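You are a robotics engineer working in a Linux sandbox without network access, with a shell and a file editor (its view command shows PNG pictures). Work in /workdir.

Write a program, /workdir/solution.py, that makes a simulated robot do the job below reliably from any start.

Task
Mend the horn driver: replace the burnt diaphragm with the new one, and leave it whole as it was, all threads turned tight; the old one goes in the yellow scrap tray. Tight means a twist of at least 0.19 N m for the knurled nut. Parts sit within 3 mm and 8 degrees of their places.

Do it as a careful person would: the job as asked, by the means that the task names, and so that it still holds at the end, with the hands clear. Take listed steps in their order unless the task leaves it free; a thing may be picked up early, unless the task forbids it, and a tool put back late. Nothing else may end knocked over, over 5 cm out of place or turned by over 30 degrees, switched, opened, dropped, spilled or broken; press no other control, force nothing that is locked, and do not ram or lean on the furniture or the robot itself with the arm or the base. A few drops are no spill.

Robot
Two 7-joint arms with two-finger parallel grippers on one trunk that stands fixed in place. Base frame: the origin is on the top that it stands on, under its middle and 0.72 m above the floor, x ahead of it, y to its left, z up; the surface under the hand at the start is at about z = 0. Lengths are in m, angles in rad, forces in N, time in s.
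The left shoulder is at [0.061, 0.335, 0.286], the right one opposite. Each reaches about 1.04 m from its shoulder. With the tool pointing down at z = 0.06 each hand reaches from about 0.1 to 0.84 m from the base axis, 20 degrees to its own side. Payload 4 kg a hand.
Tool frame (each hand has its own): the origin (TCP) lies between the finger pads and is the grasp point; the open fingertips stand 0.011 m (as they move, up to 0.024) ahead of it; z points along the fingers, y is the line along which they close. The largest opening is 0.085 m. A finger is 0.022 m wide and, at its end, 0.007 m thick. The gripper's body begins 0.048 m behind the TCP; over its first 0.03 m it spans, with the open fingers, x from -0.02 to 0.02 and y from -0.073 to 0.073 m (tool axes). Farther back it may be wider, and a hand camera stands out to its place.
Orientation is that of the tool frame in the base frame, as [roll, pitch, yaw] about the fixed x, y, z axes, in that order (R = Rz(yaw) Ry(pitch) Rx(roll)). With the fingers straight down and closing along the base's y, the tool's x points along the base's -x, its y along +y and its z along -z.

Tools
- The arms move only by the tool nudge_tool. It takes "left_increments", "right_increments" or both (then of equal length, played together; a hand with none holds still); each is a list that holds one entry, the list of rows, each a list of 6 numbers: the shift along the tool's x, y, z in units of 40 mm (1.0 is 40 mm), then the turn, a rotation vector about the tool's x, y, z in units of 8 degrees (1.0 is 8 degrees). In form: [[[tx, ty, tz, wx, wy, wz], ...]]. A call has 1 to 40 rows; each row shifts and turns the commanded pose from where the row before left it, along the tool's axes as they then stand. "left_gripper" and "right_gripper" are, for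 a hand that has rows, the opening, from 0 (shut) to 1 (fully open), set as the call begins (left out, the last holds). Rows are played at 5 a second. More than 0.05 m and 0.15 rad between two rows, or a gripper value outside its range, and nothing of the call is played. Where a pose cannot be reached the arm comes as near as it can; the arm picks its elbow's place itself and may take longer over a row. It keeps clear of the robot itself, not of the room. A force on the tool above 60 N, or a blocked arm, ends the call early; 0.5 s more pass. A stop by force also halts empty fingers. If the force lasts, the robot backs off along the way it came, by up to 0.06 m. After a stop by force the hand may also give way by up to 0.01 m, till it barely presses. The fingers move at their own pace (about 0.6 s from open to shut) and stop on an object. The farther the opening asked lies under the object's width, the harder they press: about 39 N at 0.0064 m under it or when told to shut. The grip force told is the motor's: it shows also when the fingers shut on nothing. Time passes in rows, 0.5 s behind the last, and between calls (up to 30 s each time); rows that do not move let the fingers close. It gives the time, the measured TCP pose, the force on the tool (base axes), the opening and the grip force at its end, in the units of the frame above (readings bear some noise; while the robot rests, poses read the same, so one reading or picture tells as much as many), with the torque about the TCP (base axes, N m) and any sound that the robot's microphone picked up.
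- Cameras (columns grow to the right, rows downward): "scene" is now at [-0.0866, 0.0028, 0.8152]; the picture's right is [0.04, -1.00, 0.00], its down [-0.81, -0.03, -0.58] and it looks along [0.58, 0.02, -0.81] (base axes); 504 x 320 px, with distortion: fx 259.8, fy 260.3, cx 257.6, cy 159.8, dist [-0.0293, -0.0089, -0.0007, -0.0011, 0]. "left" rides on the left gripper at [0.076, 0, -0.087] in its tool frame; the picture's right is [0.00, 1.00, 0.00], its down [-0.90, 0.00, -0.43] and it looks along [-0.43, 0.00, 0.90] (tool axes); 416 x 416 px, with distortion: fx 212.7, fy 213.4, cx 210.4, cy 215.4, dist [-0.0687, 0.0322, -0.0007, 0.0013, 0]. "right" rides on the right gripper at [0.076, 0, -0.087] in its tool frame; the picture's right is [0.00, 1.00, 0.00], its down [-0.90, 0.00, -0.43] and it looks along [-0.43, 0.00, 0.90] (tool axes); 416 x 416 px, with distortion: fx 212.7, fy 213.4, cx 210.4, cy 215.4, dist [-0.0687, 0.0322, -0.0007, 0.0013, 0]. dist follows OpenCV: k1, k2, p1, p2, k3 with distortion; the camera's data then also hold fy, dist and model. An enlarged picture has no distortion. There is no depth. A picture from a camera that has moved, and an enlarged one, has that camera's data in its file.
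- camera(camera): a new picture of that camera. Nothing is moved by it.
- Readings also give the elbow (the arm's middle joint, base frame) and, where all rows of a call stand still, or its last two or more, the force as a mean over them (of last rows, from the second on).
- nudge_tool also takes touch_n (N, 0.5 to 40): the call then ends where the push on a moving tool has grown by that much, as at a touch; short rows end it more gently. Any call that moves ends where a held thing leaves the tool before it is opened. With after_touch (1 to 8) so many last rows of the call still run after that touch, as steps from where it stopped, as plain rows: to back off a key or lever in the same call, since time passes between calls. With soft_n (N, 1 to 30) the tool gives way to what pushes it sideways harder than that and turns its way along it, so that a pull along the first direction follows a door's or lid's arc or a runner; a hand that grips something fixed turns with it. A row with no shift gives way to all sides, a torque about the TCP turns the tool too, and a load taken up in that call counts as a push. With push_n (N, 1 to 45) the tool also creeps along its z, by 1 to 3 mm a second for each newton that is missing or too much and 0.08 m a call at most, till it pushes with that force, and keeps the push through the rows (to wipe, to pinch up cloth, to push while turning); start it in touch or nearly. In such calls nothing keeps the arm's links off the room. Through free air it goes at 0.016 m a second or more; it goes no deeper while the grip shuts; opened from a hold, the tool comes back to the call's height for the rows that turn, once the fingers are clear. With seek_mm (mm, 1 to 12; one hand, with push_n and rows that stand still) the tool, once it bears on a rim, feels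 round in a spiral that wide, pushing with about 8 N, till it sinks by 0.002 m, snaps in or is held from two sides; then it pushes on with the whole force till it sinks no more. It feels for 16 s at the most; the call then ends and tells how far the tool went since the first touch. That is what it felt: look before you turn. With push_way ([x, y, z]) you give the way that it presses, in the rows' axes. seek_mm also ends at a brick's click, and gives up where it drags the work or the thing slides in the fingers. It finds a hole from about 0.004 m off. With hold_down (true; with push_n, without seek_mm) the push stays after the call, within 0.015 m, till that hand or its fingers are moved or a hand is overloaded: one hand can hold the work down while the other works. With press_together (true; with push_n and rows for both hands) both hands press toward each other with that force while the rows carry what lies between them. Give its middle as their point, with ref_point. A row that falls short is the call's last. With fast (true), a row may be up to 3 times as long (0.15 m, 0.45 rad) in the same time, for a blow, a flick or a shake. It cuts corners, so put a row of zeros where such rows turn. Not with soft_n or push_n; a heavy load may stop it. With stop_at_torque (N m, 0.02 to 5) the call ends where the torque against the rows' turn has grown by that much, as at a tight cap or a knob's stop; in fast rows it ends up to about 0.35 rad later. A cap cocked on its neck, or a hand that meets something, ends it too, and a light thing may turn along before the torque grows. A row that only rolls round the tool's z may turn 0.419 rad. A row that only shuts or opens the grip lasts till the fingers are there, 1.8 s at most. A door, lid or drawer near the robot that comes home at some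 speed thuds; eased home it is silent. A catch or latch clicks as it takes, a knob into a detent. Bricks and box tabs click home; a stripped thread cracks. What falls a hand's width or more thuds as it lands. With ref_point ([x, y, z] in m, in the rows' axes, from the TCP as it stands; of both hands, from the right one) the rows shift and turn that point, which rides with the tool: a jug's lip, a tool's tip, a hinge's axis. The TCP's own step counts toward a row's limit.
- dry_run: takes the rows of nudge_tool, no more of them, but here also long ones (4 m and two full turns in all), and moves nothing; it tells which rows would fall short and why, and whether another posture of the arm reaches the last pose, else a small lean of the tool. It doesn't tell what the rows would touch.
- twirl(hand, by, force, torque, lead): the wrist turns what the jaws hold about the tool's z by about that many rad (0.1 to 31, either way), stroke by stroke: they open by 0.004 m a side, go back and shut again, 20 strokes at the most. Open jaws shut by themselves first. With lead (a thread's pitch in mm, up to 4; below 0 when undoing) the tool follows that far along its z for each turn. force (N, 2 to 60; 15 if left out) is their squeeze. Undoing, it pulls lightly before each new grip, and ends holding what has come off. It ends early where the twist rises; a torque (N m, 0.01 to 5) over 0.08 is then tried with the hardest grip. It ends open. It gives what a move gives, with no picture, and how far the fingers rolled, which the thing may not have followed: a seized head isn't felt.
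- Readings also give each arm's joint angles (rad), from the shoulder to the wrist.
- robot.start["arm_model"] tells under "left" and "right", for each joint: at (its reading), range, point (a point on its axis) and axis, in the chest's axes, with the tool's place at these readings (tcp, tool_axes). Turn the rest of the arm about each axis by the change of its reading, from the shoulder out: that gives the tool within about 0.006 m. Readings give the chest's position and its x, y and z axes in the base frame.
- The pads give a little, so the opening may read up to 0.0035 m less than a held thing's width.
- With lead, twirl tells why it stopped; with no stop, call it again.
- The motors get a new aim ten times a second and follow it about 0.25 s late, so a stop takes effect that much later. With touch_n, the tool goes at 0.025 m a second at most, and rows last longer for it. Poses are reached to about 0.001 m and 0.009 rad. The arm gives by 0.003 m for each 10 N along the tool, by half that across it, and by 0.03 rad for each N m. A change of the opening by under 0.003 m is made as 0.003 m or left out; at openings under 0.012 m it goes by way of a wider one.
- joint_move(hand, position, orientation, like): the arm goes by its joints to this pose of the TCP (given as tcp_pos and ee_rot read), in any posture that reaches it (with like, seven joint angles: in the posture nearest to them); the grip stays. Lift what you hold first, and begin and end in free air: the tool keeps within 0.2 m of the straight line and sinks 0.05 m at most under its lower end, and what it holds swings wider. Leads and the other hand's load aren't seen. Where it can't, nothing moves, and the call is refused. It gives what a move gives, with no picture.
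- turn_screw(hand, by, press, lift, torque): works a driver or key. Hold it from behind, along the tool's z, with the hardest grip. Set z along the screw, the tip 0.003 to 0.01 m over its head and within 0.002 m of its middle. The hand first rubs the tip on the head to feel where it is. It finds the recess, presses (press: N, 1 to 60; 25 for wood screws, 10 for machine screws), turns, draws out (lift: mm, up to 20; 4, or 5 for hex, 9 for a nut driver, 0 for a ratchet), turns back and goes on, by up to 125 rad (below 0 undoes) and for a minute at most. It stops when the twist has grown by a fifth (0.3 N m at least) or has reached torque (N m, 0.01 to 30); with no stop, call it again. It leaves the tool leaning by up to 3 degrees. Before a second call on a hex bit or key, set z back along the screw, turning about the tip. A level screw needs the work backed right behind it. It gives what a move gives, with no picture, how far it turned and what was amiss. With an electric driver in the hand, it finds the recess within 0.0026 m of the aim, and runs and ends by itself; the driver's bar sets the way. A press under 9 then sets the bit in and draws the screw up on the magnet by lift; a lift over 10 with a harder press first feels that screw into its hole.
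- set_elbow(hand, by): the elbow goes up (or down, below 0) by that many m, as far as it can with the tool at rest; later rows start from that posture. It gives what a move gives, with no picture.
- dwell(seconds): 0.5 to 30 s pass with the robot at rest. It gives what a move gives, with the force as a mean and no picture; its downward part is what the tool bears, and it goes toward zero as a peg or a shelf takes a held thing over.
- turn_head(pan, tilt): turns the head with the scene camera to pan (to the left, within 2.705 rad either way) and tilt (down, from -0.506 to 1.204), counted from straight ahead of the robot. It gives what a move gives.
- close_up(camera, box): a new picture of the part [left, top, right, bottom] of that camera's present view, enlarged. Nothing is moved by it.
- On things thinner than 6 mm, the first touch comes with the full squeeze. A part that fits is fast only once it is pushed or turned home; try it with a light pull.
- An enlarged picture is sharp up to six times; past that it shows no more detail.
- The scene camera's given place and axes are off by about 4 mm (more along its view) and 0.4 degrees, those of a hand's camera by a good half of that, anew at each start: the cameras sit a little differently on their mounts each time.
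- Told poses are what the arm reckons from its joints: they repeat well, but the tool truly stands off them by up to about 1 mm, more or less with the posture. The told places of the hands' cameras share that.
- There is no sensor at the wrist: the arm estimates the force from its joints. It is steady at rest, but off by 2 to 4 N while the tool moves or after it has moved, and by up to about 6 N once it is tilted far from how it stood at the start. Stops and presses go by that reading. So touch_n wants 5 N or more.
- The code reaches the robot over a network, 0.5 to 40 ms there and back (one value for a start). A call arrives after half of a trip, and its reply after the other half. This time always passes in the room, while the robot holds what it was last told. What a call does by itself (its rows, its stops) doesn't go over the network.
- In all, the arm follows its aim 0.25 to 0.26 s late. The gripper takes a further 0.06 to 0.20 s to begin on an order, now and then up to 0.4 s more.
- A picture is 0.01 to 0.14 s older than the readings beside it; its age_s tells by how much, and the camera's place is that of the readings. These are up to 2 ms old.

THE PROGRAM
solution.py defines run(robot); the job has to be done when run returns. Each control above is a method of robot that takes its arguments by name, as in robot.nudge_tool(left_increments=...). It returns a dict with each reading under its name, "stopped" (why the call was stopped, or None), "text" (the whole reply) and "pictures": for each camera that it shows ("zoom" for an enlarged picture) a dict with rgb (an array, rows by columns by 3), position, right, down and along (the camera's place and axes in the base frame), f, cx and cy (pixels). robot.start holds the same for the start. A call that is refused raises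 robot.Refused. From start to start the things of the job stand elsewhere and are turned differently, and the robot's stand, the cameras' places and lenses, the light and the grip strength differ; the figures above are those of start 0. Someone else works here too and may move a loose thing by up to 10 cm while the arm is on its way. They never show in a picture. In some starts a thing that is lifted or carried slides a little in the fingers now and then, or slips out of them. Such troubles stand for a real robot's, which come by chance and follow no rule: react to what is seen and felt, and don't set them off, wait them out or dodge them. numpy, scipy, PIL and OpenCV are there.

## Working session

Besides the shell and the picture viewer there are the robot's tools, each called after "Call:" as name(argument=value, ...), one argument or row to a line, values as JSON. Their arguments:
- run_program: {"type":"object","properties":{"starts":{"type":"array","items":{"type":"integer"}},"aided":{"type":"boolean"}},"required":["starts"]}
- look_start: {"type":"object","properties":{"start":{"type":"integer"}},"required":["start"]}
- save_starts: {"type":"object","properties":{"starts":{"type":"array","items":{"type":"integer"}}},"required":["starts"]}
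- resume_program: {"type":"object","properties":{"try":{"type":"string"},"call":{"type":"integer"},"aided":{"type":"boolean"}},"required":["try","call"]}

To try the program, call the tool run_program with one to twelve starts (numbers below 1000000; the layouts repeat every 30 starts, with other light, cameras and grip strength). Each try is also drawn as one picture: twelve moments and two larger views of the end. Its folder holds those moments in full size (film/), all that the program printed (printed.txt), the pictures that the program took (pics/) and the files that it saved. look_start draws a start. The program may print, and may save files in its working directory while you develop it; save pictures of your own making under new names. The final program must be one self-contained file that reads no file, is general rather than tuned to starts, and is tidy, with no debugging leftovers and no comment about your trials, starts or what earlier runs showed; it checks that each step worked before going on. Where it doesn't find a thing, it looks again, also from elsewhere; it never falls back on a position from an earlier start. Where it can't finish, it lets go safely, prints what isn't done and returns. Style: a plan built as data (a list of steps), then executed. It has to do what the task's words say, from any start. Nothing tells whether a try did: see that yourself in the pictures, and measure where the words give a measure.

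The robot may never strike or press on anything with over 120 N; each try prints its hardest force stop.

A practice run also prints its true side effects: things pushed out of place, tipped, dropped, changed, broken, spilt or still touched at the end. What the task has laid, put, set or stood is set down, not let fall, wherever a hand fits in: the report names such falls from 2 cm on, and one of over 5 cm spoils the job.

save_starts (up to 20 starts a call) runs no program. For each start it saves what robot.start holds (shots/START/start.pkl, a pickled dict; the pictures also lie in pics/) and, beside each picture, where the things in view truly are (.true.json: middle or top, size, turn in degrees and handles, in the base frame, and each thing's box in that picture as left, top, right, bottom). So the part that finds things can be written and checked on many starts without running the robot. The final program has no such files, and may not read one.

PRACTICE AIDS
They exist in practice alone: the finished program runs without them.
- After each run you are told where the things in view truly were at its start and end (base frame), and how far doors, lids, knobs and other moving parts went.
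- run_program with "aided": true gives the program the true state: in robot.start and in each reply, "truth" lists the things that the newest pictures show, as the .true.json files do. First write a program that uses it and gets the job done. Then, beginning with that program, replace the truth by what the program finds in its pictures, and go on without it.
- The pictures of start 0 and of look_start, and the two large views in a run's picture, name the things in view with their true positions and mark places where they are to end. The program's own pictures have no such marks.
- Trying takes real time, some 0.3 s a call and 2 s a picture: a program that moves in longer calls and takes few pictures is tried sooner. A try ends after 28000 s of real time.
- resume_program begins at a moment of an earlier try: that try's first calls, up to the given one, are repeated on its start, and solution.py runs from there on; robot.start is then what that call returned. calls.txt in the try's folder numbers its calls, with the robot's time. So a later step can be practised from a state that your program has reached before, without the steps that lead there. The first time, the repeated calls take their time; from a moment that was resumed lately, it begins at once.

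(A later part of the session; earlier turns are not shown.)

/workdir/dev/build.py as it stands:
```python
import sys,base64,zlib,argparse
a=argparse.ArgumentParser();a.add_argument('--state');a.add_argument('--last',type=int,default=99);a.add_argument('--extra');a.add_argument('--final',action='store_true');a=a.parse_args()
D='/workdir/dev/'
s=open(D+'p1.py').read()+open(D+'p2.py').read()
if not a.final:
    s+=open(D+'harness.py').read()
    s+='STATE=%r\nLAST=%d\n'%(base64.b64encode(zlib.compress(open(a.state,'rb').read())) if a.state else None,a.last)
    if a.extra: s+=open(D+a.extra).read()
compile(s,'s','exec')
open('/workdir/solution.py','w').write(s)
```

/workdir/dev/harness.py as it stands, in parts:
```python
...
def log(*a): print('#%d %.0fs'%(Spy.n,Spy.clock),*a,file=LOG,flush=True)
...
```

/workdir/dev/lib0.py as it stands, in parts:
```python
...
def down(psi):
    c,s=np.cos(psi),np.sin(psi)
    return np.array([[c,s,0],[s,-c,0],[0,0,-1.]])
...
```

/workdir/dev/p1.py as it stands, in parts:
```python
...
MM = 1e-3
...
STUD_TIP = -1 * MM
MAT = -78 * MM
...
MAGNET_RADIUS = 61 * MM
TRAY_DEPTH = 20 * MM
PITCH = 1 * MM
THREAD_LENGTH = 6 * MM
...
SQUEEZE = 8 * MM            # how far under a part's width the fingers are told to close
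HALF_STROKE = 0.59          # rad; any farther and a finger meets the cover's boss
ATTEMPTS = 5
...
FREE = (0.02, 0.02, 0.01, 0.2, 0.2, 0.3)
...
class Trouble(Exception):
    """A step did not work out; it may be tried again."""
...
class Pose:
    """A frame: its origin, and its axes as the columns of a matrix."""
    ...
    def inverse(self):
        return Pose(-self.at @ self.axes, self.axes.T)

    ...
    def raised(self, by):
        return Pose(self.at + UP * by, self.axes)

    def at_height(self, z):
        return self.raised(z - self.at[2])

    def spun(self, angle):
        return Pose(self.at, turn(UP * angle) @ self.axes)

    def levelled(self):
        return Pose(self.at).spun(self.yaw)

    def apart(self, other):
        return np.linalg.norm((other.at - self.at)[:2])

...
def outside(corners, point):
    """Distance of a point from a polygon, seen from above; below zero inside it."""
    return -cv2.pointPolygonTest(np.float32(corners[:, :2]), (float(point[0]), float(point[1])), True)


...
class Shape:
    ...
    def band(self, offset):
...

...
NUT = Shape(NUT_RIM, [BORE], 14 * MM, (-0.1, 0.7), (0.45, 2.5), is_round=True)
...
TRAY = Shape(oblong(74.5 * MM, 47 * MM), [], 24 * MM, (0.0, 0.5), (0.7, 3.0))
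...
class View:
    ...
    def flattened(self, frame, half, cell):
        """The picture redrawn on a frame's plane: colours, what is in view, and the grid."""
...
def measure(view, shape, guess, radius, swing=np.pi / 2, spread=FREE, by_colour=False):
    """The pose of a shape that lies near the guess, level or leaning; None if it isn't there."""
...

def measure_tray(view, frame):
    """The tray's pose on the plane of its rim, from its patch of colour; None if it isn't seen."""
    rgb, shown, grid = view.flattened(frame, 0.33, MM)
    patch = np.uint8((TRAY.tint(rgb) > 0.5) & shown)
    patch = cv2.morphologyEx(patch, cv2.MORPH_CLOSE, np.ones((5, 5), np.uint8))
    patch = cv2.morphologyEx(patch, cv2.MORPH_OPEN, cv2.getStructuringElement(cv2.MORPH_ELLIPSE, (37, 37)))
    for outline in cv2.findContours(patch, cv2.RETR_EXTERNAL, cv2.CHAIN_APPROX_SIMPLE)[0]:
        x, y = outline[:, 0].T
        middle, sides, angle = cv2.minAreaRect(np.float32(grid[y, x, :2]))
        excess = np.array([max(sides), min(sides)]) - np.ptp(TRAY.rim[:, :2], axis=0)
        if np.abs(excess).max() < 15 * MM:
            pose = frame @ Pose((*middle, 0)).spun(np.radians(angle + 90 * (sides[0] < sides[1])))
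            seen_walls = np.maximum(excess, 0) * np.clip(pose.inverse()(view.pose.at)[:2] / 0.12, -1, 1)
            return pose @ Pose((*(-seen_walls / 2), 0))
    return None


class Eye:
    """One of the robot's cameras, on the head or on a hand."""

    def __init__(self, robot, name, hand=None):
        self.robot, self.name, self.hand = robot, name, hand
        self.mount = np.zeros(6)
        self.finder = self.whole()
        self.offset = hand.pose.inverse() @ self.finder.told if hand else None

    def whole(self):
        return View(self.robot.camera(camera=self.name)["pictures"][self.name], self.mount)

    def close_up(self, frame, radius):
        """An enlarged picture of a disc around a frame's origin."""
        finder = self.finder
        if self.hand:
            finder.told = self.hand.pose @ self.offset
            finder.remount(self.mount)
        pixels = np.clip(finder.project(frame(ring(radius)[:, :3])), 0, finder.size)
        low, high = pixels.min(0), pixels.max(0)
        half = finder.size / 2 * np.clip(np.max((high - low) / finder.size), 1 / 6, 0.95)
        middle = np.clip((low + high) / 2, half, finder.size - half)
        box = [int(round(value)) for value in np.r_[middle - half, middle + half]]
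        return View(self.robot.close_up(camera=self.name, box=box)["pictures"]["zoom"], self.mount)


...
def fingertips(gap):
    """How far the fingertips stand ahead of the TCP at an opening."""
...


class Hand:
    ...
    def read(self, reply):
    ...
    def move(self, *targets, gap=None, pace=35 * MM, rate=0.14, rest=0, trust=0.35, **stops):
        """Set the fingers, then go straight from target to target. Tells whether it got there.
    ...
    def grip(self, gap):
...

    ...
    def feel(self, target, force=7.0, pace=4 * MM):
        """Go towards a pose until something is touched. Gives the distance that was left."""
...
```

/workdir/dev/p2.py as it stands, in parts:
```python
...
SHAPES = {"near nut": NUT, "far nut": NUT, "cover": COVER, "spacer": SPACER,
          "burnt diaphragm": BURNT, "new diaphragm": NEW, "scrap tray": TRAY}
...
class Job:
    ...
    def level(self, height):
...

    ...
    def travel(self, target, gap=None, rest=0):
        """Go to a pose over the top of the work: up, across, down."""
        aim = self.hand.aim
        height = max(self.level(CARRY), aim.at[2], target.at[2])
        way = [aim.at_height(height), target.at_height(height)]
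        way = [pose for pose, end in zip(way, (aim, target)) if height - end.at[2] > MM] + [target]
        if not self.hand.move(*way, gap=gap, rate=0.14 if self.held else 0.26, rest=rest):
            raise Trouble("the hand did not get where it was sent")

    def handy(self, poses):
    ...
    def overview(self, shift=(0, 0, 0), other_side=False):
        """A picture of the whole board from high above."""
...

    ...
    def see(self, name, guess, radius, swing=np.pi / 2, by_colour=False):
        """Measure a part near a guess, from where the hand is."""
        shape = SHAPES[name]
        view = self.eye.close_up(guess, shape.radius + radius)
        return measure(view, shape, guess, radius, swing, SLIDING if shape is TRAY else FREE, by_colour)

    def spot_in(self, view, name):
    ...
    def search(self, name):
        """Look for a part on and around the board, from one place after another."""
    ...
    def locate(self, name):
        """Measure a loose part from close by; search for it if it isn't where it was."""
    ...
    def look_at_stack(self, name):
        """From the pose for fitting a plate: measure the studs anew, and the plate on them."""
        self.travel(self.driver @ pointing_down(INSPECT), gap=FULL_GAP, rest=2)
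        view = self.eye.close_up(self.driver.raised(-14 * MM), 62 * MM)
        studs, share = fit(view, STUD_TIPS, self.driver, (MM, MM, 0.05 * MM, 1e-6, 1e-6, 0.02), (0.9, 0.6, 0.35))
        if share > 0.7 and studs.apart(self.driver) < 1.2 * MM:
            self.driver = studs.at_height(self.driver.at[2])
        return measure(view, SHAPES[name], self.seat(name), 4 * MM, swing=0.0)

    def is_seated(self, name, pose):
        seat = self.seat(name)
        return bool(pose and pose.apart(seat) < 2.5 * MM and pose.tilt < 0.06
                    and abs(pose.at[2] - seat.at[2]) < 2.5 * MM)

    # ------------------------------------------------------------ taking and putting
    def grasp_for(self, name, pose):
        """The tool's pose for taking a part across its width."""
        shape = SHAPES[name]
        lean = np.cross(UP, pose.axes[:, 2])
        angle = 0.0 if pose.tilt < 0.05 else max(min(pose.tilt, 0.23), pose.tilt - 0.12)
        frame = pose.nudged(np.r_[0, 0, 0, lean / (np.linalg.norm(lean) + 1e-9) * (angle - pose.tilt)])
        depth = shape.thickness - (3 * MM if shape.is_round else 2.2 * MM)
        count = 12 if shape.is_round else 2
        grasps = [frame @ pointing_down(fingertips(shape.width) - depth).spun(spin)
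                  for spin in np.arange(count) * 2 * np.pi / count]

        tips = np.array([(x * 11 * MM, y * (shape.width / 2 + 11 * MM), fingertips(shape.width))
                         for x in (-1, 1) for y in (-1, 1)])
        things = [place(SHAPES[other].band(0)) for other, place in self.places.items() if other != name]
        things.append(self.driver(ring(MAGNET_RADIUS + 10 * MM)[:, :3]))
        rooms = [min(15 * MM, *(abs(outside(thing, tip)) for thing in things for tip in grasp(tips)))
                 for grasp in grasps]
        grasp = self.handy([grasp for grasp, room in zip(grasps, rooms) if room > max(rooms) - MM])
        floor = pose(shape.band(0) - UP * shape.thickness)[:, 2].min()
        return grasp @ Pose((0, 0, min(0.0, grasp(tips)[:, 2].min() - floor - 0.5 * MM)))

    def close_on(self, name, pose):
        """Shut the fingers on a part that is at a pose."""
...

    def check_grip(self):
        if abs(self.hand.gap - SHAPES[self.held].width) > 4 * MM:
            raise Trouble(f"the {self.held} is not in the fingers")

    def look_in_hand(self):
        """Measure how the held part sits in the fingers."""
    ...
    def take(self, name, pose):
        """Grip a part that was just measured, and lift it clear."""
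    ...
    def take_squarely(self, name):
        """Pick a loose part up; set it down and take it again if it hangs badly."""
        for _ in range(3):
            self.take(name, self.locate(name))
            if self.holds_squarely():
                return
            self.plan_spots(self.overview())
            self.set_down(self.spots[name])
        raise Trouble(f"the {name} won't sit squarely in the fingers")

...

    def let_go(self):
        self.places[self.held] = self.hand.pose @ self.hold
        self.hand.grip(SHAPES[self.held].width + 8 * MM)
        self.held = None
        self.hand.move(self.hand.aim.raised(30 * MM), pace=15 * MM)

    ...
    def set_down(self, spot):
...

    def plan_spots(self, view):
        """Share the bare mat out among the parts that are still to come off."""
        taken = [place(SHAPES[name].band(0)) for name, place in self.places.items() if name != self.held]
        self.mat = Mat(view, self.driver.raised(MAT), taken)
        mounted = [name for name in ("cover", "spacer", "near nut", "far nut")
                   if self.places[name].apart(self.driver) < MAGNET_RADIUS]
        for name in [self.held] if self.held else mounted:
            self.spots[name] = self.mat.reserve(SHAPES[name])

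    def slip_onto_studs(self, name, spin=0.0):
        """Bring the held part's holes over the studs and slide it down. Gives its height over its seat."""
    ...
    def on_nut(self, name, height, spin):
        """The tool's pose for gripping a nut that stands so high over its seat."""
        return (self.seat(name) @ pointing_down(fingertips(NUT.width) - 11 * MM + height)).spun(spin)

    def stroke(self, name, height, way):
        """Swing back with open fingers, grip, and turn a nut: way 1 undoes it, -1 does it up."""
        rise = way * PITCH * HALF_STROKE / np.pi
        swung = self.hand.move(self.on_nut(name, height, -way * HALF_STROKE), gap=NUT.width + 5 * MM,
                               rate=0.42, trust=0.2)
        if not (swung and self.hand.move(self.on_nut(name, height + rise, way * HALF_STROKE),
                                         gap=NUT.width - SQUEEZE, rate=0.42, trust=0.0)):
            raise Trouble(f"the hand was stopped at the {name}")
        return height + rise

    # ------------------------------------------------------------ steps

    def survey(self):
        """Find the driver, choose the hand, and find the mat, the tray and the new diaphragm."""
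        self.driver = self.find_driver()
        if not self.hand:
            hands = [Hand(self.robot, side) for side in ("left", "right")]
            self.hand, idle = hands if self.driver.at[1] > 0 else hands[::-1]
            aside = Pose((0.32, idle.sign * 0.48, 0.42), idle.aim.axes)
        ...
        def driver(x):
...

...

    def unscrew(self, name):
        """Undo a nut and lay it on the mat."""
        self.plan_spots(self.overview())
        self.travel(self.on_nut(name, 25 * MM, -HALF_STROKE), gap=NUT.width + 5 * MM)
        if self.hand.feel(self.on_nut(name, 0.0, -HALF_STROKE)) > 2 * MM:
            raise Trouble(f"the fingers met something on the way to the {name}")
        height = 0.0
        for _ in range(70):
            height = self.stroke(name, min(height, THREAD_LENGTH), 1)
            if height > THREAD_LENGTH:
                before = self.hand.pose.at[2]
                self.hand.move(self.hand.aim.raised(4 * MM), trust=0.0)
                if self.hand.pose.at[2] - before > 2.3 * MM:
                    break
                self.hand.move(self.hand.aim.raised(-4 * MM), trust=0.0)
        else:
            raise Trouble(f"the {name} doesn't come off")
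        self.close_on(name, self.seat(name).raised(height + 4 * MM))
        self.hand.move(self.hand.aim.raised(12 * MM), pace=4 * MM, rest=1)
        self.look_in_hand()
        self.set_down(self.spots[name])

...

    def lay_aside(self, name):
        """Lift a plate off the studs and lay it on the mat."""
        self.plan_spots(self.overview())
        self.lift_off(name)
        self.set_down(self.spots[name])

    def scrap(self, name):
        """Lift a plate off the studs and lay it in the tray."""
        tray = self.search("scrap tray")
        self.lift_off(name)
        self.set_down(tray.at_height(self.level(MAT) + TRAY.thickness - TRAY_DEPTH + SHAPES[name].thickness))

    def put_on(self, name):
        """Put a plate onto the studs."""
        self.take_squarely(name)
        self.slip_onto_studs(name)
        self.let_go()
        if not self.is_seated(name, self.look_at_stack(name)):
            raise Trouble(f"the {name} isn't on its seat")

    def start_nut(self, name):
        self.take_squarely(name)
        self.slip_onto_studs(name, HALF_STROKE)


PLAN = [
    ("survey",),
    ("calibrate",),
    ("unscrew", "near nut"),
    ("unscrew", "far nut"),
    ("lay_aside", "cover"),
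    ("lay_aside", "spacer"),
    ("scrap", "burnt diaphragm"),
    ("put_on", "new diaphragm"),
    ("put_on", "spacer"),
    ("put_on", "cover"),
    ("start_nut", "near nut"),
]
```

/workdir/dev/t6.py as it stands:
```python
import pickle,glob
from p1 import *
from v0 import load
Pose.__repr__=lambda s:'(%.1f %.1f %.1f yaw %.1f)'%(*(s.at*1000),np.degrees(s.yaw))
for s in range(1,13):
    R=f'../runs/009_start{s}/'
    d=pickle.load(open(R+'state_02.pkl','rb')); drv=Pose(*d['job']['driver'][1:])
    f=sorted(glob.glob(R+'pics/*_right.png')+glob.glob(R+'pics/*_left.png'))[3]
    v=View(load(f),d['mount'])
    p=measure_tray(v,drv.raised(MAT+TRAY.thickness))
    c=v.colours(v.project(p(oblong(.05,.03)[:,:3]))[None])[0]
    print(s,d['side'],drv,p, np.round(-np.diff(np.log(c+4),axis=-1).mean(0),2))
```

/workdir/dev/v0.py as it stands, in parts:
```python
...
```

```bash
cd /workdir/dev && python3 - <<'E'
s=open('p1.py').read()
a=s.index('def measure_tray'); b=s.index('class Eye:')
s=s[:a]+'''def measure_tray(view, frame):
    """The tray's pose on the plane of its rim, from its yellow patch; None if it isn't seen."""
    rgb, shown, grid = view.flattened(frame, 0.33, MM)
    yellowness = np.log((rgb[..., 1] + 4) / (rgb[..., 2] + 4)) * shown
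    disc = cv2.getStructuringElement(cv2.MORPH_ELLIPSE, (37, 37))
    for least in (0.65, 0.8, 0.5, 1.0):
        patch = cv2.morphologyEx(np.uint8(yellowness > least), cv2.MORPH_CLOSE, np.ones((5, 5), np.uint8))
        patch = cv2.morphologyEx(patch, cv2.MORPH_OPEN, disc)
        for outline in cv2.findContours(patch, cv2.RETR_EXTERNAL, cv2.CHAIN_APPROX_SIMPLE)[0]:
            x, y = outline[:, 0].T
            middle, sides, angle = cv2.minAreaRect(np.float32(grid[y, x, :2]))
            excess = np.array([max(sides), min(sides)]) - np.ptp(TRAY.rim[:, :2], axis=0)
            if np.all((excess > -5 * MM) & (excess < 15 * MM)):
                pose = frame @ Pose((*middle, 0)).spun(np.radians(angle + 90 * (sides[0] < sides[1])))
                seen_walls = excess * np.clip(pose.inverse()(view.pose.at)[:2] / 0.12, -1, 1)
                return pose @ Pose((*(-seen_walls / 2), 0))
    return None


'''+s[b:]
open('p1.py','w').write(s)

s=open('p2.py').read()
s=s.replace("SLIDING if shape is TRAY else FREE, by_colour)","FREE, by_colour)")
s=s.replace('''        shape = SHAPES[name]
        others = [''','''        shape = SHAPES[name]
        if shape is TRAY:
            return measure_tray(view, self.driver.raised(MAT + TRAY.thickness))
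        others = [''')
s=s.replace('''        return measure(view, SHAPES[name], self.seat(name), 4 * MM, swing=0.0)

    def is_seated(self, name, pose):
        seat = self.seat(name)
        return bool(pose and pose.apart(seat) < 2.5 * MM and pose.tilt < 0.06
                    and abs(pose.at[2] - seat.at[2]) < 2.5 * MM)
''','''        pose = measure(view, SHAPES[name], self.seat(name), 8 * MM, swing=0.0)
        return pose if pose and self.is_on_studs(name, pose) else None

    def height_of(self, name, pose):
        """How high a part stands over its seat."""
        return pose.at[2] - self.seat(name).at[2]

    def is_on_studs(self, name, pose):
        underside = pose.at[2] - SHAPES[name].thickness
        return (pose.apart(self.seat(name)) < 3 * MM and self.height_of(name, pose) > -4 * MM
                and underside < self.level(STUD_TIP - 2 * MM))

    def is_seated(self, name, pose):
        return bool(pose and pose.tilt < 0.06 and abs(self.height_of(name, pose)) < 2.5 * MM)

    def is_on_driver(self, name):
        return self.places[name].apart(self.driver) < MAGNET_RADIUS

    def lies_flat(self, name):
        """Whether a part is seen to lie flat beside the driver."""
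        pose = self.locate(name)
        return pose.tilt < 0.1 and pose.at[2] - SHAPES[name].thickness < self.level(MAT + 6 * MM)

    def lies_in_tray(self, name):
        pose, tray = self.locate(name), self.search("scrap tray")
        return pose.tilt < 0.1 and outside(tray(TRAY.band(0)), pose.at) < -20 * MM
''')
s=s.replace('''        depth = shape.thickness - (3 * MM if shape.is_round else 2.2 * MM)
''','''        on_plate = self.is_on_studs(name, pose) and name in ("cover", "spacer")
        depth = NUT_GRIP if shape.is_round else shape.thickness - 1.5 * MM * on_plate
''')
s=s.replace('''grasp(tips)[:, 2].min() - floor - 0.5 * MM)))''','''grasp(tips)[:, 2].min() - floor)))''')
s=s.replace('''    def check_grip(self):
        if abs(self.hand.gap - SHAPES[self.held].width) > 4 * MM:
''','''    def has_grip(self):
        return abs(self.hand.gap - SHAPES[self.held].width) < 4 * MM

    def check_grip(self):
        if not self.has_grip():
''')
s=s.replace('''            raise Trouble("the hand did not get where it was sent")
''','''            if self.held:
                self.check_grip()
            raise Trouble("the hand did not get where it was sent")
''')
s=s.replace('''            self.plan_spots(self.overview())
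            self.set_down(self.spots[name])
        raise''','''            self.put_aside()
        raise''')
s=s.replace('''    def plan_spots(self, view):''','''    def put_aside(self):
        """Lay the held part on a bare spot of the mat."""
        self.plan_spots(self.overview())
        self.set_down(self.spots[self.held])

    def plan_spots(self, view):''')
s=s.replace('''        mounted = [name for name in ("cover", "spacer", "near nut", "far nut")
                   if self.places[name].apart(self.driver) < MAGNET_RADIUS]
''','''        mounted = [name for name in ("cover", "spacer", "near nut", "far nut") if self.is_on_driver(name)]
''')
s=s.replace("fingertips(NUT.width) - 11 * MM + height","fingertips(NUT.width) - NUT_GRIP + height")
s=s.replace('''    def let_go(self):
        self.places[self.held] = self.hand.pose @ self.hold
        self.hand.grip(SHAPES[self.held].width + 8 * MM)''','''    def let_go(self):
        self.places[self.held] = self.hand.pose @ self.hold
        self.hand.grip(SHAPES[self.held].width + RELEASE)''')
a=s.index('    def stroke('); b=s.index('    # ------------------------------------------------------------ steps')
s=s[:a]+'''    def reach_for_nut(self, name, height):
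        self.travel(self.on_nut(name, height + 25 * MM, 0.0), gap=NUT.width + RELEASE)
        if self.hand.feel(self.on_nut(name, height, 0.0)) > 2 * MM:
            raise Trouble(f"the fingers met something on the way to the {name}")

    def stroke(self, name, height, way, press=0.0):
        """Swing back with open fingers, grip, and turn a nut: way 1 undoes it, -1 does it up."""
        rise = way * PITCH * HALF_STROKE / np.pi
        swung = self.hand.move(self.on_nut(name, height, -way * HALF_STROKE), gap=NUT.width + RELEASE,
                               rate=0.42, trust=0.2)
        if not (swung and self.hand.move(self.on_nut(name, height + rise - press, way * HALF_STROKE),
                                         gap=NUT.width - SQUEEZE, rate=0.42, trust=0.0)):
            raise Trouble(f"the hand was stopped at the {name}")
        return height + rise

    def nut_lifts(self):
        """Pull lightly at the gripped nut. If it doesn't come along, go back down."""
        before = self.hand.pose.at[2]
        self.hand.move(self.hand.aim.raised(4 * MM), trust=0.0)
        if self.hand.pose.at[2] - before > 2.3 * MM:
            return True
        self.hand.move(self.hand.aim.raised(-4 * MM), trust=0.0)
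        return False

    def unscrew(self, name, height):
        """Undo a nut and lift it off its stud."""
        self.reach_for_nut(name, height)
        for _ in range(70):
            height = self.stroke(name, min(height, THREAD_LENGTH), 1)
            if height > THREAD_LENGTH and self.nut_lifts():
                self.close_on(name, self.seat(name).raised(height + 4 * MM))
                self.hand.move(self.hand.aim.raised(12 * MM), pace=4 * MM, rest=1)
                self.look_in_hand()
                return
        raise Trouble(f"the {name} doesn't come off")

    def take_off(self, name):
        """Get a part into the fingers, from the studs or from wherever it has fallen."""
        pose = self.look_at_stack(name) if self.is_on_driver(name) else None
        if pose is None:
            self.take(name, self.locate(name))
        elif SHAPES[name] is NUT:
            self.unscrew(name, max(0.0, self.height_of(name, pose) - MM))
        elif self.is_seated(name, pose):
            self.take(name, pose.levelled().at_height(self.seat(name).at[2]))
        else:
            self.take(name, pose)

    def recover(self):
        """After a trouble, get the hand empty and clear of the work."""
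        hand = self.hand
        if self.held and not self.has_grip():
            lost = (hand.pose @ self.hold).levelled()
            if lost.apart(self.driver) < MAGNET_RADIUS:
                self.places[self.held] = lost.at_height(self.seat(self.held).at[2])
            else:
                self.places[self.held] = lost.at_height(self.level(MAT) + SHAPES[self.held].thickness)
            self.held = None
        if self.held and self.is_on_studs(self.held, hand.pose @ self.hold):
            self.let_go()
        elif self.held:
            self.put_aside()
        elif hand:
            hand.move(hand.aim.raised(30 * MM), gap=hand.gap + RELEASE, pace=15 * MM)

'''+s[b:]
a=s.index('    def unscrew(self, name):')
s=s[:a]+'''    def lay_aside(self, name):
        """Take a part off the studs and lay it on the mat."""
        if self.is_on_driver(name) or not self.lies_flat(name):
            self.plan_spots(self.overview())
            self.take_off(name)
            self.set_down(self.spots[name])
            if not self.lies_flat(name):
                raise Trouble(f"the {name} doesn't lie flat")

    def scrap(self, name):
        """Take a plate off the studs and lay it in the tray."""
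        if self.is_on_driver(name) or not self.lies_in_tray(name):
            tray = self.search("scrap tray")
            self.take_off(name)
            self.set_down(tray.raised(SHAPES[name].thickness - TRAY_DEPTH))
            if not self.lies_in_tray(name):
                raise Trouble(f"the {name} doesn't lie in the tray")

    def put_on(self, name):
        """Put a plate onto the studs."""
        if not (self.is_on_driver(name) and self.is_seated(name, self.look_at_stack(name))):
            self.take_squarely(name)
            self.slip_onto_studs(name)
            self.let_go()
            if not self.is_seated(name, self.look_at_stack(name)):
                raise Trouble(f"the {name} isn't on its seat")
        self.places[name] = self.seat(name)

    def start_nut(self, name):
        self.take_squarely(name)
        self.slip_onto_studs(name, HALF_STROKE)


PLAN = [
    ("survey",),
    ("calibrate",),
    ("lay_aside", "near nut"),
    ("lay_aside", "far nut"),
    ("lay_aside", "cover"),
    ("lay_aside", "spacer"),
    ("scrap", "burnt diaphragm"),
    ("put_on", "new diaphragm"),
    ("put_on", "spacer"),
    ("put_on", "cover"),
    ("start_nut", "near nut"),
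]


def carry_out(job, step, parts):
    """Do one step of the plan, again after a trouble. Tells whether it worked."""
    for attempt in range(ATTEMPTS):
        try:
            if attempt:
                job.recover()
            getattr(job, step)(*parts)
            return True
        except (Trouble, job.robot.Refused) as trouble:
            print(f"{' '.join((step, *parts))}: {trouble}")
    return False
'''
open('p2.py','w').write(s)
s=open('p1.py').read()
s=s.replace('''HALF_STROKE =''','''RELEASE = 5 * MM            # how far over its width they open to let it go
NUT_GRIP = 11 * MM          # how far down a nut's side the fingertips reach
HALF_STROKE =''')
open('p1.py','w').write(s)
s=open('harness.py').read()
s=s.replace("NAMES={","_print=print\ndef print(*a,**k):\n    if 'file' not in k: log('PRINT',*a)\n    _print(*a,**k)\nNAMES={")
open('harness.py','w').write(s)
E
python3 t6.py; python3 build.py
```

```text
1 right (515.1 -70.0 89.6 yaw -0.2) (641.9 38.3 35.6 yaw 179.8) [0.2  1.14]
2 right (515.7 -70.5 89.5 yaw -0.2) (643.5 38.3 35.5 yaw 179.8) [0.22 1.12]
3 right (514.9 -69.2 89.9 yaw -0.1) (641.5 40.2 35.9 yaw 179.9) [0.19 1.04]
4 right (230.0 -15.0 89.5 yaw 90.1) (340.3 -141.2 35.5 yaw -89.9) [0.2  1.05]
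5 right (514.6 -70.3 89.2 yaw -0.0) (640.1 37.9 35.2 yaw 180.0) [0.16 1.06]
6 right (516.1 -70.0 91.2 yaw -0.1) (643.8 38.7 37.2 yaw 179.9) [0.15 1.11]
7 right (515.2 -70.2 89.9 yaw 0.1) (642.5 39.3 35.9 yaw -179.9) [0.19 1.09]
8 right (515.1 -69.5 90.3 yaw -0.0) (640.4 40.3 36.3 yaw 1.0) [0.15 0.99]
9 right (515.1 -69.7 89.9 yaw 0.2) (641.2 38.8 35.9 yaw 0.2) [0.15 1.07]
10 right (514.6 -70.5 89.8 yaw -0.2) (640.5 36.4 35.8 yaw -0.2) [0.13 0.86]
11 right (229.7 -15.1 89.7 yaw 90.2) (339.0 -141.3 35.7 yaw -89.8) [0.3  1.07]
12 right (515.5 -70.7 90.0 yaw -0.0) (642.1 37.9 36.0 yaw 180.0) [0.22 1.06]
```

Call:
run_program(
  starts=[2,11,5,14,24,10],
  aided=true,
)

```text
start 2: the program ran to its end; ended at 215 s after 125 calls; force stops 0; side effects: none; picture: runs/010_start2/film.png
truly, at the start (base frame, m): diaphragm middle [0.391, 0.073, 0.019], turned 97.0 degrees; fibre spacer middle [0.515, -0.07, 0.064], turned 0.0 degrees; driver cover middle [0.515, -0.07, 0.081], turned 0.0 degrees; knurled nut middle [0.472, -0.07, 0.083], turned 0.0 degrees; knurled nut middle [0.558, -0.07, 0.083], turned 0.0 degrees; burnt diaphragm middle [0.515, -0.07, 0.059], turned 0.0 degrees; yellow scrap tray top [0.64, 0.038, 0.016], turned 0.0 degrees; driver leaflet middle [0.526, 0.271, 0.133], turned -6.0 degrees; driver magnet middle [0.515, -0.07, 0.051], turned 0.0 degrees; driver job board middle [0.515, -0.04, 0.006], turned 0.0 degrees; scrap tray middle [0.64, 0.038, 0.024], turned 0.0 degrees; teal t-shirt middle [0.138, 0.162, 0.026], its own corners (two of the hem, then the upper outer ends) [[0.19, 0.268, 0.002], [0.095, 0.174, 0.002], [0.126, 0.171, 0.006], [0.227, 0.206, 0.001]], the middle of its top edge [0.123, 0.096, 0.004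], 22% lying open
truly, at the end (base frame, m): diaphragm middle [0.391, 0.073, 0.019], turned 97.0 degrees; fibre spacer middle [0.515, -0.07, 0.064], turned 0.0 degrees; driver cover middle [0.515, -0.07, 0.081], turned 0.0 degrees; knurled nut middle [0.667, -0.071, 0.019], turned -78.0 degrees; knurled nut middle [0.558, -0.07, 0.083], turned 0.0 degrees; burnt diaphragm middle [0.515, -0.07, 0.059], turned 0.0 degrees; yellow scrap tray top [0.64, 0.038, 0.016], turned 0.0 degrees; driver magnet middle [0.515, -0.07, 0.051], turned 0.0 degrees; driver job board middle [0.515, -0.04, 0.006], turned 0.0 degrees; scrap tray middle [0.64, 0.038, 0.024], turned 0.0 degrees; driver leaflet middle [0.526, 0.271, 0.133], turned -6.0 degrees
lay_aside far nut: the hand did not get where it was sent
lay_aside far nut: the hand did not get where it was sent
lay_aside far nut: the hand did not get where it was sent
lay_aside far nut: the hand did not get where it was sent
lay_aside far nut: the hand did not get where it was sent
FAILED lay_aside ['far nut']

start 11: the program ran to its end; ended at 393 s after 235 calls; force stops 0; side effects: hd spacer is still touched; picture: runs/010_start11/film.png
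truly, at the start (base frame, m): diaphragm middle [0.224, 0.16, 0.019], turned 6.0 degrees; fibre spacer middle [0.23, -0.015, 0.064], turned -90.0 degrees; driver cover middle [0.23, -0.015, 0.081], turned -90.0 degrees; knurled nut middle [0.23, 0.028, 0.083], turned -90.0 degrees; knurled nut middle [0.23, -0.058, 0.083], turned -90.0 degrees; burnt diaphragm middle [0.23, -0.015, 0.059], turned -90.0 degrees; yellow scrap tray top [0.338, -0.14, 0.016], turned -90.0 degrees; driver leaflet middle [0.568, -0.008, 0.133], turned -96.0 degrees; scrap tray middle [0.338, -0.14, 0.024], turned -90.0 degrees; teal t-shirt middle [0.463, 0.362, 0.026], its own corners (two of the hem, then the upper outer ends) [[0.569, 0.31, 0.002], [0.474, 0.405, 0.002], [0.471, 0.374, 0.006], [0.506, 0.273, 0.001]], the middle of its top edge [0.396, 0.377, 0.004], 22% lying open; driver magnet middle [0.23, -0.015, 0.051], turned -90.0 degrees; driver job board middle [0.26, -0.015, 0.006], turned -90.0 degrees; yellow duster middle [0.401, -0.411, 0.017], its own corners [[0.402, -0.505, 0.001], [0.387, -0.4, 0.001], [0.468, -0.315, 0.001], [0.466, -0.492, 0.001]], 30% lying open
truly, at the end (base frame, m): diaphragm middle [0.224, 0.16, 0.019], turned 6.0 degrees; fibre spacer middle [0.23, -0.015, 0.312], turned -180.0 degrees; driver cover middle [0.323, 0.076, 0.026], turned -90.0 degrees; knurled nut middle [0.345, -0.014, 0.019], turned -46.0 degrees; knurled nut middle [0.229, 0.091, 0.019], turned 11.0 degrees; burnt diaphragm middle [0.23, -0.016, 0.059], turned -90.0 degrees; yellow scrap tray top [0.338, -0.14, 0.016], turned -90.0 degrees; driver magnet middle [0.23, -0.016, 0.051], turned -90.0 degrees; driver job board middle [0.26, -0.015, 0.006], turned -90.0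 degrees; scrap tray middle [0.338, -0.14, 0.024], turned -90.0 degrees; driver leaflet middle [0.568, -0.008, 0.133], turned -96.0 degrees; teal t-shirt middle [0.463, 0.362, 0.026], its own corners (two of the hem, then the upper outer ends) [[0.569, 0.31, 0.002], [0.474, 0.405, 0.002], [0.471, 0.374, 0.006], [0.506, 0.273, 0.001]], the middle of its top edge [0.396, 0.377, 0.004], 22% lying open
lay_aside near nut: something lies where the near nut was to go
lay_aside spacer: something lies where the spacer was to go
lay_aside spacer: no bare mat is seen around the driver
lay_aside spacer: no bare mat is seen around the driver
lay_aside spacer: no bare mat is seen around the driver
lay_aside spacer: no bare mat is seen around the driver
FAILED lay_aside ['spacer']

start 5: the program ran to its end; ended at 436 s after 257 calls; force stops 0; side effects: none; picture: runs/010_start5/film.png
truly, at the start (base frame, m): diaphragm middle [0.401, -0.016, 0.019], turned 86.0 degrees; fibre spacer middle [0.515, -0.07, 0.064], turned 0.0 degrees; driver cover middle [0.515, -0.07, 0.081], turned 0.0 degrees; knurled nut middle [0.472, -0.07, 0.083], turned 0.0 degrees; knurled nut middle [0.558, -0.07, 0.083], turned 0.0 degrees; burnt diaphragm middle [0.515, -0.07, 0.059], turned 0.0 degrees; yellow scrap tray top [0.64, 0.038, 0.016], turned 0.0 degrees; driver leaflet middle [0.549, 0.268, 0.133], turned -6.0 degrees; driver magnet middle [0.515, -0.07, 0.051], turned 0.0 degrees; driver job board middle [0.515, -0.04, 0.006], turned 0.0 degrees; scrap tray middle [0.64, 0.038, 0.024], turned 0.0 degrees; teal t-shirt middle [0.138, 0.162, 0.026], its own corners (two of the hem, then the upper outer ends) [[0.19, 0.268, 0.002], [0.095, 0.174, 0.002],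 [0.126, 0.171, 0.006], [0.227, 0.206, 0.001]], the middle of its top edge [0.123, 0.096, 0.004], 22% lying open
truly, at the end (base frame, m): diaphragm middle [0.401, -0.016, 0.019], turned 86.0 degrees; fibre spacer middle [0.397, -0.12, 0.016], turned 0.0 degrees; driver cover middle [0.663, -0.085, 0.026], turned 45.0 degrees; knurled nut middle [0.471, 0.042, 0.019], turned -137.0 degrees; knurled nut middle [0.345, 0.044, 0.019], turned 106.0 degrees; burnt diaphragm middle [0.643, 0.039, 0.023], turned -180.0 degrees; yellow scrap tray top [0.64, 0.038, 0.016], turned 0.0 degrees; scrap tray middle [0.64, 0.038, 0.024], turned 0.0 degrees; driver magnet middle [0.515, -0.071, 0.051], turned 0.0 degrees; driver job board middle [0.515, -0.04, 0.006], turned 0.0 degrees; driver leaflet middle [0.549, 0.268, 0.133], turned -6.0 degrees; yellow duster middle [0.911, 0.101, 0.017], its own corners [[1.005, 0.102, 0.001], [0.9, 0.087, 0.001], [0.815, 0.167, 0.001], [0.992, 0.166, 0.001]], 30% lying open
lay_aside far nut: there is no room on the mat
scrap burnt diaphragm: the hand did not get where it was sent
scrap burnt diaphragm: the hand did not get where it was sent
scrap burnt diaphragm: the hand did not get where it was sent
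scrap burnt diaphragm: the hand did not get where it was sent
scrap burnt diaphragm: the hand did not get where it was sent
FAILED scrap ['burnt diaphragm']

start 14: the program ran to its end; ended at 428 s after 260 calls; force stops 0; side effects: none; picture: runs/010_start14/film.png
truly, at the start (base frame, m): diaphragm middle [0.474, 0.102, 0.017], turned 15.0 degrees; fibre spacer middle [0.515, -0.07, 0.064], turned 0.0 degrees; driver cover middle [0.515, -0.07, 0.081], turned 0.0 degrees; knurled nut middle [0.472, -0.07, 0.083], turned 0.0 degrees; knurled nut middle [0.558, -0.07, 0.083], turned 0.0 degrees; burnt diaphragm middle [0.515, -0.07, 0.059], turned 0.0 degrees; yellow scrap tray top [0.64, 0.038, 0.016], turned 0.0 degrees; driver magnet middle [0.515, -0.07, 0.051], turned 0.0 degrees; driver job board middle [0.515, -0.04, 0.006], turned 0.0 degrees; driver leaflet middle [0.539, 0.281, 0.133], turned 1.0 degrees; teal t-shirt middle [0.138, 0.162, 0.026], its own corners (two of the hem, then the upper outer ends) [[0.19, 0.268, 0.002], [0.095, 0.174, 0.002], [0.126, 0.171, 0.006], [0.227, 0.206, 0.001]], the middle of its top edge [0.123, 0.096, 0.004], 22% lying open
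truly, at the end (base frame, m): diaphragm middle [0.474, 0.102, 0.017], turned 15.0 degrees; fibre spacer middle [0.387, -0.085, 0.016], turned -45.0 degrees; driver cover middle [0.405, 0.01, 0.026], turned 0.0 degrees; knurled nut middle [0.645, -0.117, 0.019], turned 106.0 degrees; knurled nut middle [0.509, 0.034, 0.019], turned 45.0 degrees; burnt diaphragm middle [0.642, 0.038, 0.023], turned 180.0 degrees; yellow scrap tray top [0.64, 0.038, 0.016], turned 0.0 degrees; scrap tray middle [0.64, 0.038, 0.024], turned 0.0 degrees; driver job board middle [0.515, -0.04, 0.006], turned 0.0 degrees; driver magnet middle [0.515, -0.071, 0.051], turned 0.0 degrees; driver leaflet middle [0.539, 0.281, 0.133], turned 1.0 degrees; yellow duster middle [0.911, 0.101, 0.017], its own corners [[1.005, 0.102, 0.001], [0.9, 0.087, 0.001], [0.815, 0.167, 0.001], [0.992, 0.166, 0.001]], 30% lying open
lay_aside far nut: the far nut is not in the fingers
scrap burnt diaphragm: the hand did not get where it was sent
scrap burnt diaphragm: the hand did not get where it was sent
scrap burnt diaphragm: the hand did not get where it was sent
scrap burnt diaphragm: the hand did not get where it was sent
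scrap burnt diaphragm: the hand did not get where it was sent
FAILED scrap ['burnt diaphragm']

start 24: the program ran to its end; ended at 411 s after 237 calls; force stops 0; side effects: hd spacer is still touched; pressed on lead with the arm or base; picture: runs/010_start24/film.png
truly, at the start (base frame, m): diaphragm middle [0.414, 0.126, 0.016], turned 169.0 degrees; fibre spacer middle [0.23, -0.015, 0.064], turned -90.0 degrees; driver cover middle [0.23, -0.015, 0.081], turned -90.0 degrees; knurled nut middle [0.23, 0.028, 0.083], turned -90.0 degrees; knurled nut middle [0.23, -0.058, 0.083], turned -90.0 degrees; burnt diaphragm middle [0.23, -0.015, 0.059], turned -90.0 degrees; yellow scrap tray top [0.338, -0.14, 0.016], turned -90.0 degrees; teal t-shirt middle [0.462, 0.362, 0.026], its own corners (two of the hem, then the upper outer ends) [[0.568, 0.31, 0.002], [0.474, 0.405, 0.002], [0.471, 0.374, 0.006], [0.506, 0.273, 0.001]], the middle of its top edge [0.396, 0.377, 0.004], 22% lying open; scrap tray middle [0.338, -0.14, 0.024], turned -90.0 degrees; driver leaflet middle [0.591, -0.011, 0.133], turned -90.0 degrees; yellow duster middle [0.401, -0.411, 0.017], its own corners [[0.402, -0.505, 0.001], [0.387, -0.399, 0.001], [0.468, -0.315, 0.001], [0.467, -0.492, 0.001]], 30% lying open; driver magnet middle [0.23, -0.015, 0.051], turned -90.0 degrees; driver job board middle [0.26, -0.015, 0.006], turned -90.0 degrees
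truly, at the end (base frame, m): diaphragm middle [0.415, 0.126, 0.016], turned 170.0 degrees; fibre spacer middle [0.23, -0.015, 0.316], turned -179.0 degrees; driver cover middle [0.3, 0.127, 0.026], turned -45.0 degrees; knurled nut middle [0.232, 0.089, 0.019], turned 9.0 degrees; knurled nut middle [0.345, 0.021, 0.019], turned 40.0 degrees; burnt diaphragm middle [0.23, -0.016, 0.059], turned -90.0 degrees; yellow scrap tray top [0.338, -0.14, 0.016], turned -90.0 degrees; driver magnet middle [0.23, -0.016, 0.051], turned -90.0 degrees; driver job board middle [0.26, -0.015, 0.006], turned -90.0 degrees; scrap tray middle [0.338, -0.14, 0.024], turned -90.0 degrees; driver leaflet middle [0.591, -0.011, 0.133], turned -90.0 degrees; teal t-shirt middle [0.462, 0.362, 0.026], its own corners (two of the hem, then the upper outer ends) [[0.568, 0.31, 0.002], [0.474, 0.405, 0.002], [0.471, 0.374, 0.006], [0.506, 0.273, 0.001]], the middle of its top edge [0.396, 0.377, 0.004], 22% lying open
lay_aside near nut: the near nut is not in the fingers
lay_aside far nut: something lies where the far nut was to go
lay_aside spacer: the hand did not get where it was sent
lay_aside spacer: the hand did not get where it was sent
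lay_aside spacer: the hand did not get where it was sent
lay_aside spacer: the hand did not get where it was sent
lay_aside spacer: no bare mat is seen around the driver
FAILED lay_aside ['spacer']

start 10: the program ran to its end; ended at 435 s after 262 calls; force stops 0; side effects: none; picture: runs/010_start10/film.png
truly, at the start (base frame, m): diaphragm middle [0.326, -0.04, 0.019], turned -175.0 degrees; fibre spacer middle [0.515, -0.07, 0.064], turned 0.0 degrees; driver cover middle [0.515, -0.07, 0.081], turned 0.0 degrees; knurled nut middle [0.472, -0.07, 0.083], turned 0.0 degrees; knurled nut middle [0.558, -0.07, 0.083], turned 0.0 degrees; burnt diaphragm middle [0.515, -0.07, 0.059], turned 0.0 degrees; yellow scrap tray top [0.64, 0.038, 0.016], turned 0.0 degrees; driver leaflet middle [0.542, 0.273, 0.133], turned -4.0 degrees; driver magnet middle [0.515, -0.07, 0.051], turned 0.0 degrees; driver job board middle [0.515, -0.04, 0.006], turned 0.0 degrees; teal t-shirt middle [0.138, 0.162, 0.026], its own corners (two of the hem, then the upper outer ends) [[0.19, 0.268, 0.002], [0.095, 0.174, 0.002], [0.126, 0.171, 0.006], [0.227, 0.206, 0.001]], the middle of its top edge [0.123, 0.096, 0.004], 22% lying open; scrap tray middle [0.64, 0.038, 0.024], turned 0.0 degrees
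truly, at the end (base frame, m): diaphragm middle [0.326, -0.04, 0.019], turned -175.0 degrees; fibre spacer middle [0.644, -0.09, 0.016], turned 45.0 degrees; driver cover middle [0.43, 0.027, 0.026], turned 0.0 degrees; knurled nut middle [0.409, -0.089, 0.019], turned 101.0 degrees; knurled nut middle [0.357, -0.117, 0.019], turned 111.0 degrees; burnt diaphragm middle [0.641, 0.038, 0.023], turned -180.0 degrees; yellow scrap tray top [0.64, 0.038, 0.016], turned 0.0 degrees; scrap tray middle [0.64, 0.038, 0.024], turned 0.0 degrees; driver job board middle [0.515, -0.04, 0.006], turned 0.0 degrees; driver magnet middle [0.515, -0.071, 0.051], turned 0.0 degrees; driver leaflet middle [0.542, 0.273, 0.133], turned -4.0 degrees; yellow duster middle [0.911, 0.101, 0.017], its own corners [[1.005, 0.102, 0.001], [0.9, 0.087, 0.001], [0.815, 0.167, 0.001], [0.992, 0.166, 0.001]], 30% lying open
scrap burnt diaphragm: the hand did not get where it was sent
scrap burnt diaphragm: the hand did not get where it was sent
scrap burnt diaphragm: the hand did not get where it was sent
scrap burnt diaphragm: the hand did not get where it was sent
scrap burnt diaphragm: the hand did not get where it was sent
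FAILED scrap ['burnt diaphragm']
```

```bash
cd /workdir/runs; for s in 2 5; do echo == $s; grep -m2 -B5 'did not get' 010_start$s/log.txt | cut -c1-210; done; echo == 24; grep -m1 -B14 'did not get' 010_start24/log.txt | cut -c1-210
```

```text
== 2
#115 198s     play 19 85.0 {'fast': True} True (670.1 -96.6 109.2 y94.6 t0.2,0.0) gap85.1 [-1.8  0.8 -0.5] [-0.14 -0.37  0.12] q7 0.92
#116 198s   measure NUT (667.9 -71.0 26.1 y-145.6 t-0.0,0.2) -> (668.1 -70.2 26.3 y-145.6 t0.0,-0.7) [0.97] [([0.667, -0.071], [0.012, 0.026], -78.0, 0), ([0.558, -0.07], [0.076, 0.09], 0.0, 0)] cpu0.0
#116 198s STATE 3 call 116
#116 198s STEP lay_aside ['far nut'] real 362
#117 204s     play 14 85.0 {'fast': True} True (668.4 -96.6 327.5 y94.5 t0.9,0.6) gap85.1 [-0.5  0.7 -1.3] [-0.11 -0.16  0.14] q7 1.25
#117 204s PRINT lay_aside far nut: the hand did not get where it was sent
#118 205s     play 4 90.1  True (667.3 -97.3 332.2 y94.5 t1.1,0.7) gap85.1 [-0.6 -0.2 -1. ] [ 0.11 -0.12 -0.09] q7 1.25
#119 208s     play 6 85.0 {'fast': True} True (578.7 -84.7 311.5 y91.8 t0.7,0.1) gap85.1 [-1.3 -0.2 -0.4] [ 0.1  -0.01  0.01] q7 0.66
#119 208s PRINT lay_aside far nut: the hand did not get where it was sent
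== 5
#243 418s     play 1 56.6  True (642.0 38.9 36.1 y-179.7 t-0.3,-0.1) gap56.7 [ 0.4 -0.1 -0.3] [0.01 0.18 0.  ] q7 2.40
#244 419s     play 2 None  True (641.7 39.2 66.3 y-179.7 t-0.3,-0.1) gap56.7 [ 0.2  1.1 -0.5] [-0.29  0.29 -0.26] q7 2.41
#245 421s     play 6 85.0 {'fast': True} True (667.5 39.4 104.9 y179.9 t-0.0,-0.2) gap85.3 [-0.3  0.2 -0.1] [-0.12  0.22 -0.07] q7 2.50
#246 421s   measure BURNT (642.8 39.1 23.5 y-179.9 t0.1,-0.1) -> (641.8 39.1 22.7 y180.0 t0.1,-0.2) [0.9] [([0.643, 0.039], [0.016, 0.031], -180.0, 0)] cpu0.1
#247 423s     play 16 85.0 {'fast': True} True (666.9 38.4 168.7 y-180.0 t0.2,0.0) gap85.3 [ 0.3  0.7 -1.2] [-0.15  0.35  0.12] q7 2.58
#247 423s PRINT scrap burnt diaphragm: the hand did not get where it was sent
#248 424s     play 3 90.3  True (664.6 37.9 183.9 y179.9 t0.5,0.2) gap85.3 [-0.3 -0.9 -0.8] [ 0.07  0.17 -0.04] q7 2.59
#249 425s     play 10 85.0 {'fast': True} True (664.9 42.7 182.9 y-177.1 t1.0,0.3) gap85.3 [ 1.2 -1.2 -1.2] [0.12 0.34 0.06] q7 2.63
#249 425s PRINT scrap burnt diaphragm: the hand did not get where it was sent
== 24
#226 393s     play 9 None {'touch_n': 7.0} True (229.8 -15.3 81.8 y90.4 t0.0,-0.1) gap62.0 [-1.3  1.5  0.7] [-0.23 -0.12  0.14] q7 0.07
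#226 393s   feel (229.6 -15.6 81.8 y90.2 t0.0,0.0) -> 2.407381276693191e-05 
#227 394s   ! ['hardest press of base, trunk or arm so far: 256 N', 'stops so far: 1']
#227 394s     play 1 43.6  True (229.8 -15.3 81.8 y89.9 t-0.1,-0.1) gap52.1 [-0.1  0.7  0.6] [-0.02  0.12  0.19] q7 0.07
#228 397s   ! ['hardest press of base, trunk or arm so far: 256 N', 'stops so far: 1']
#228 397s     play 9 None  True (229.4 -16.1 119.7 y89.9 t-0.0,-0.1) gap52.1 [ 0.4  1.6 -1.2] [-0.01  0.19 -0.02] q7 0.13
#229 397s   measure SPACER (229.4 -16.4 105.6 y90.2 t-0.1,0.0) -> (229.3 -16.4 106.4 y90.2 t-0.2,-0.4) [0.87] [([0.229, -0.016], [0.098, 0.106], -90.0, 0)] cpu0.0
#229 397s   look_in_hand -> None (-0.3 -0.1 13.3 y-0.3 t-0.5,-0.2)
#230 400s   ! ['hardest press of base, trunk or arm so far: 256 N', 'stops so far: 1']
#230 400s     play 10 None  True (188.2 -164.3 92.9 y134.8 t0.1,-0.3) gap52.1 [-2.3  0.8  0.1] [-0.17 -0.29  0.01] q7 0.79
#231 400s   measure SPACER (188.3 -164.6 79.6 y135.1 t0.2,-0.2) -> (188.6 -164.6 79.4 y135.0 t0.1,-0.2) [0.87] [([0.189, -0.164], [0.071, 0.079], -45.0, 0)] cpu0.0
#231 400s   look_in_hand -> None (-0.4 0.1 13.5 y-0.2 t-0.5,-0.2)
#232 402s   ! ['hardest press of base, trunk or arm so far: 256 N', 'stops so far: 1']
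#232 402s     play 6 None  True (187.8 -163.4 81.6 y135.2 t0.1,-0.4) gap52.1 [-0.3 -0.1 -1.2] [ 0.07 -0.06  0.1 ] q7 0.55
#232 402s PRINT lay_aside spacer: the hand did not get where it was sent
```

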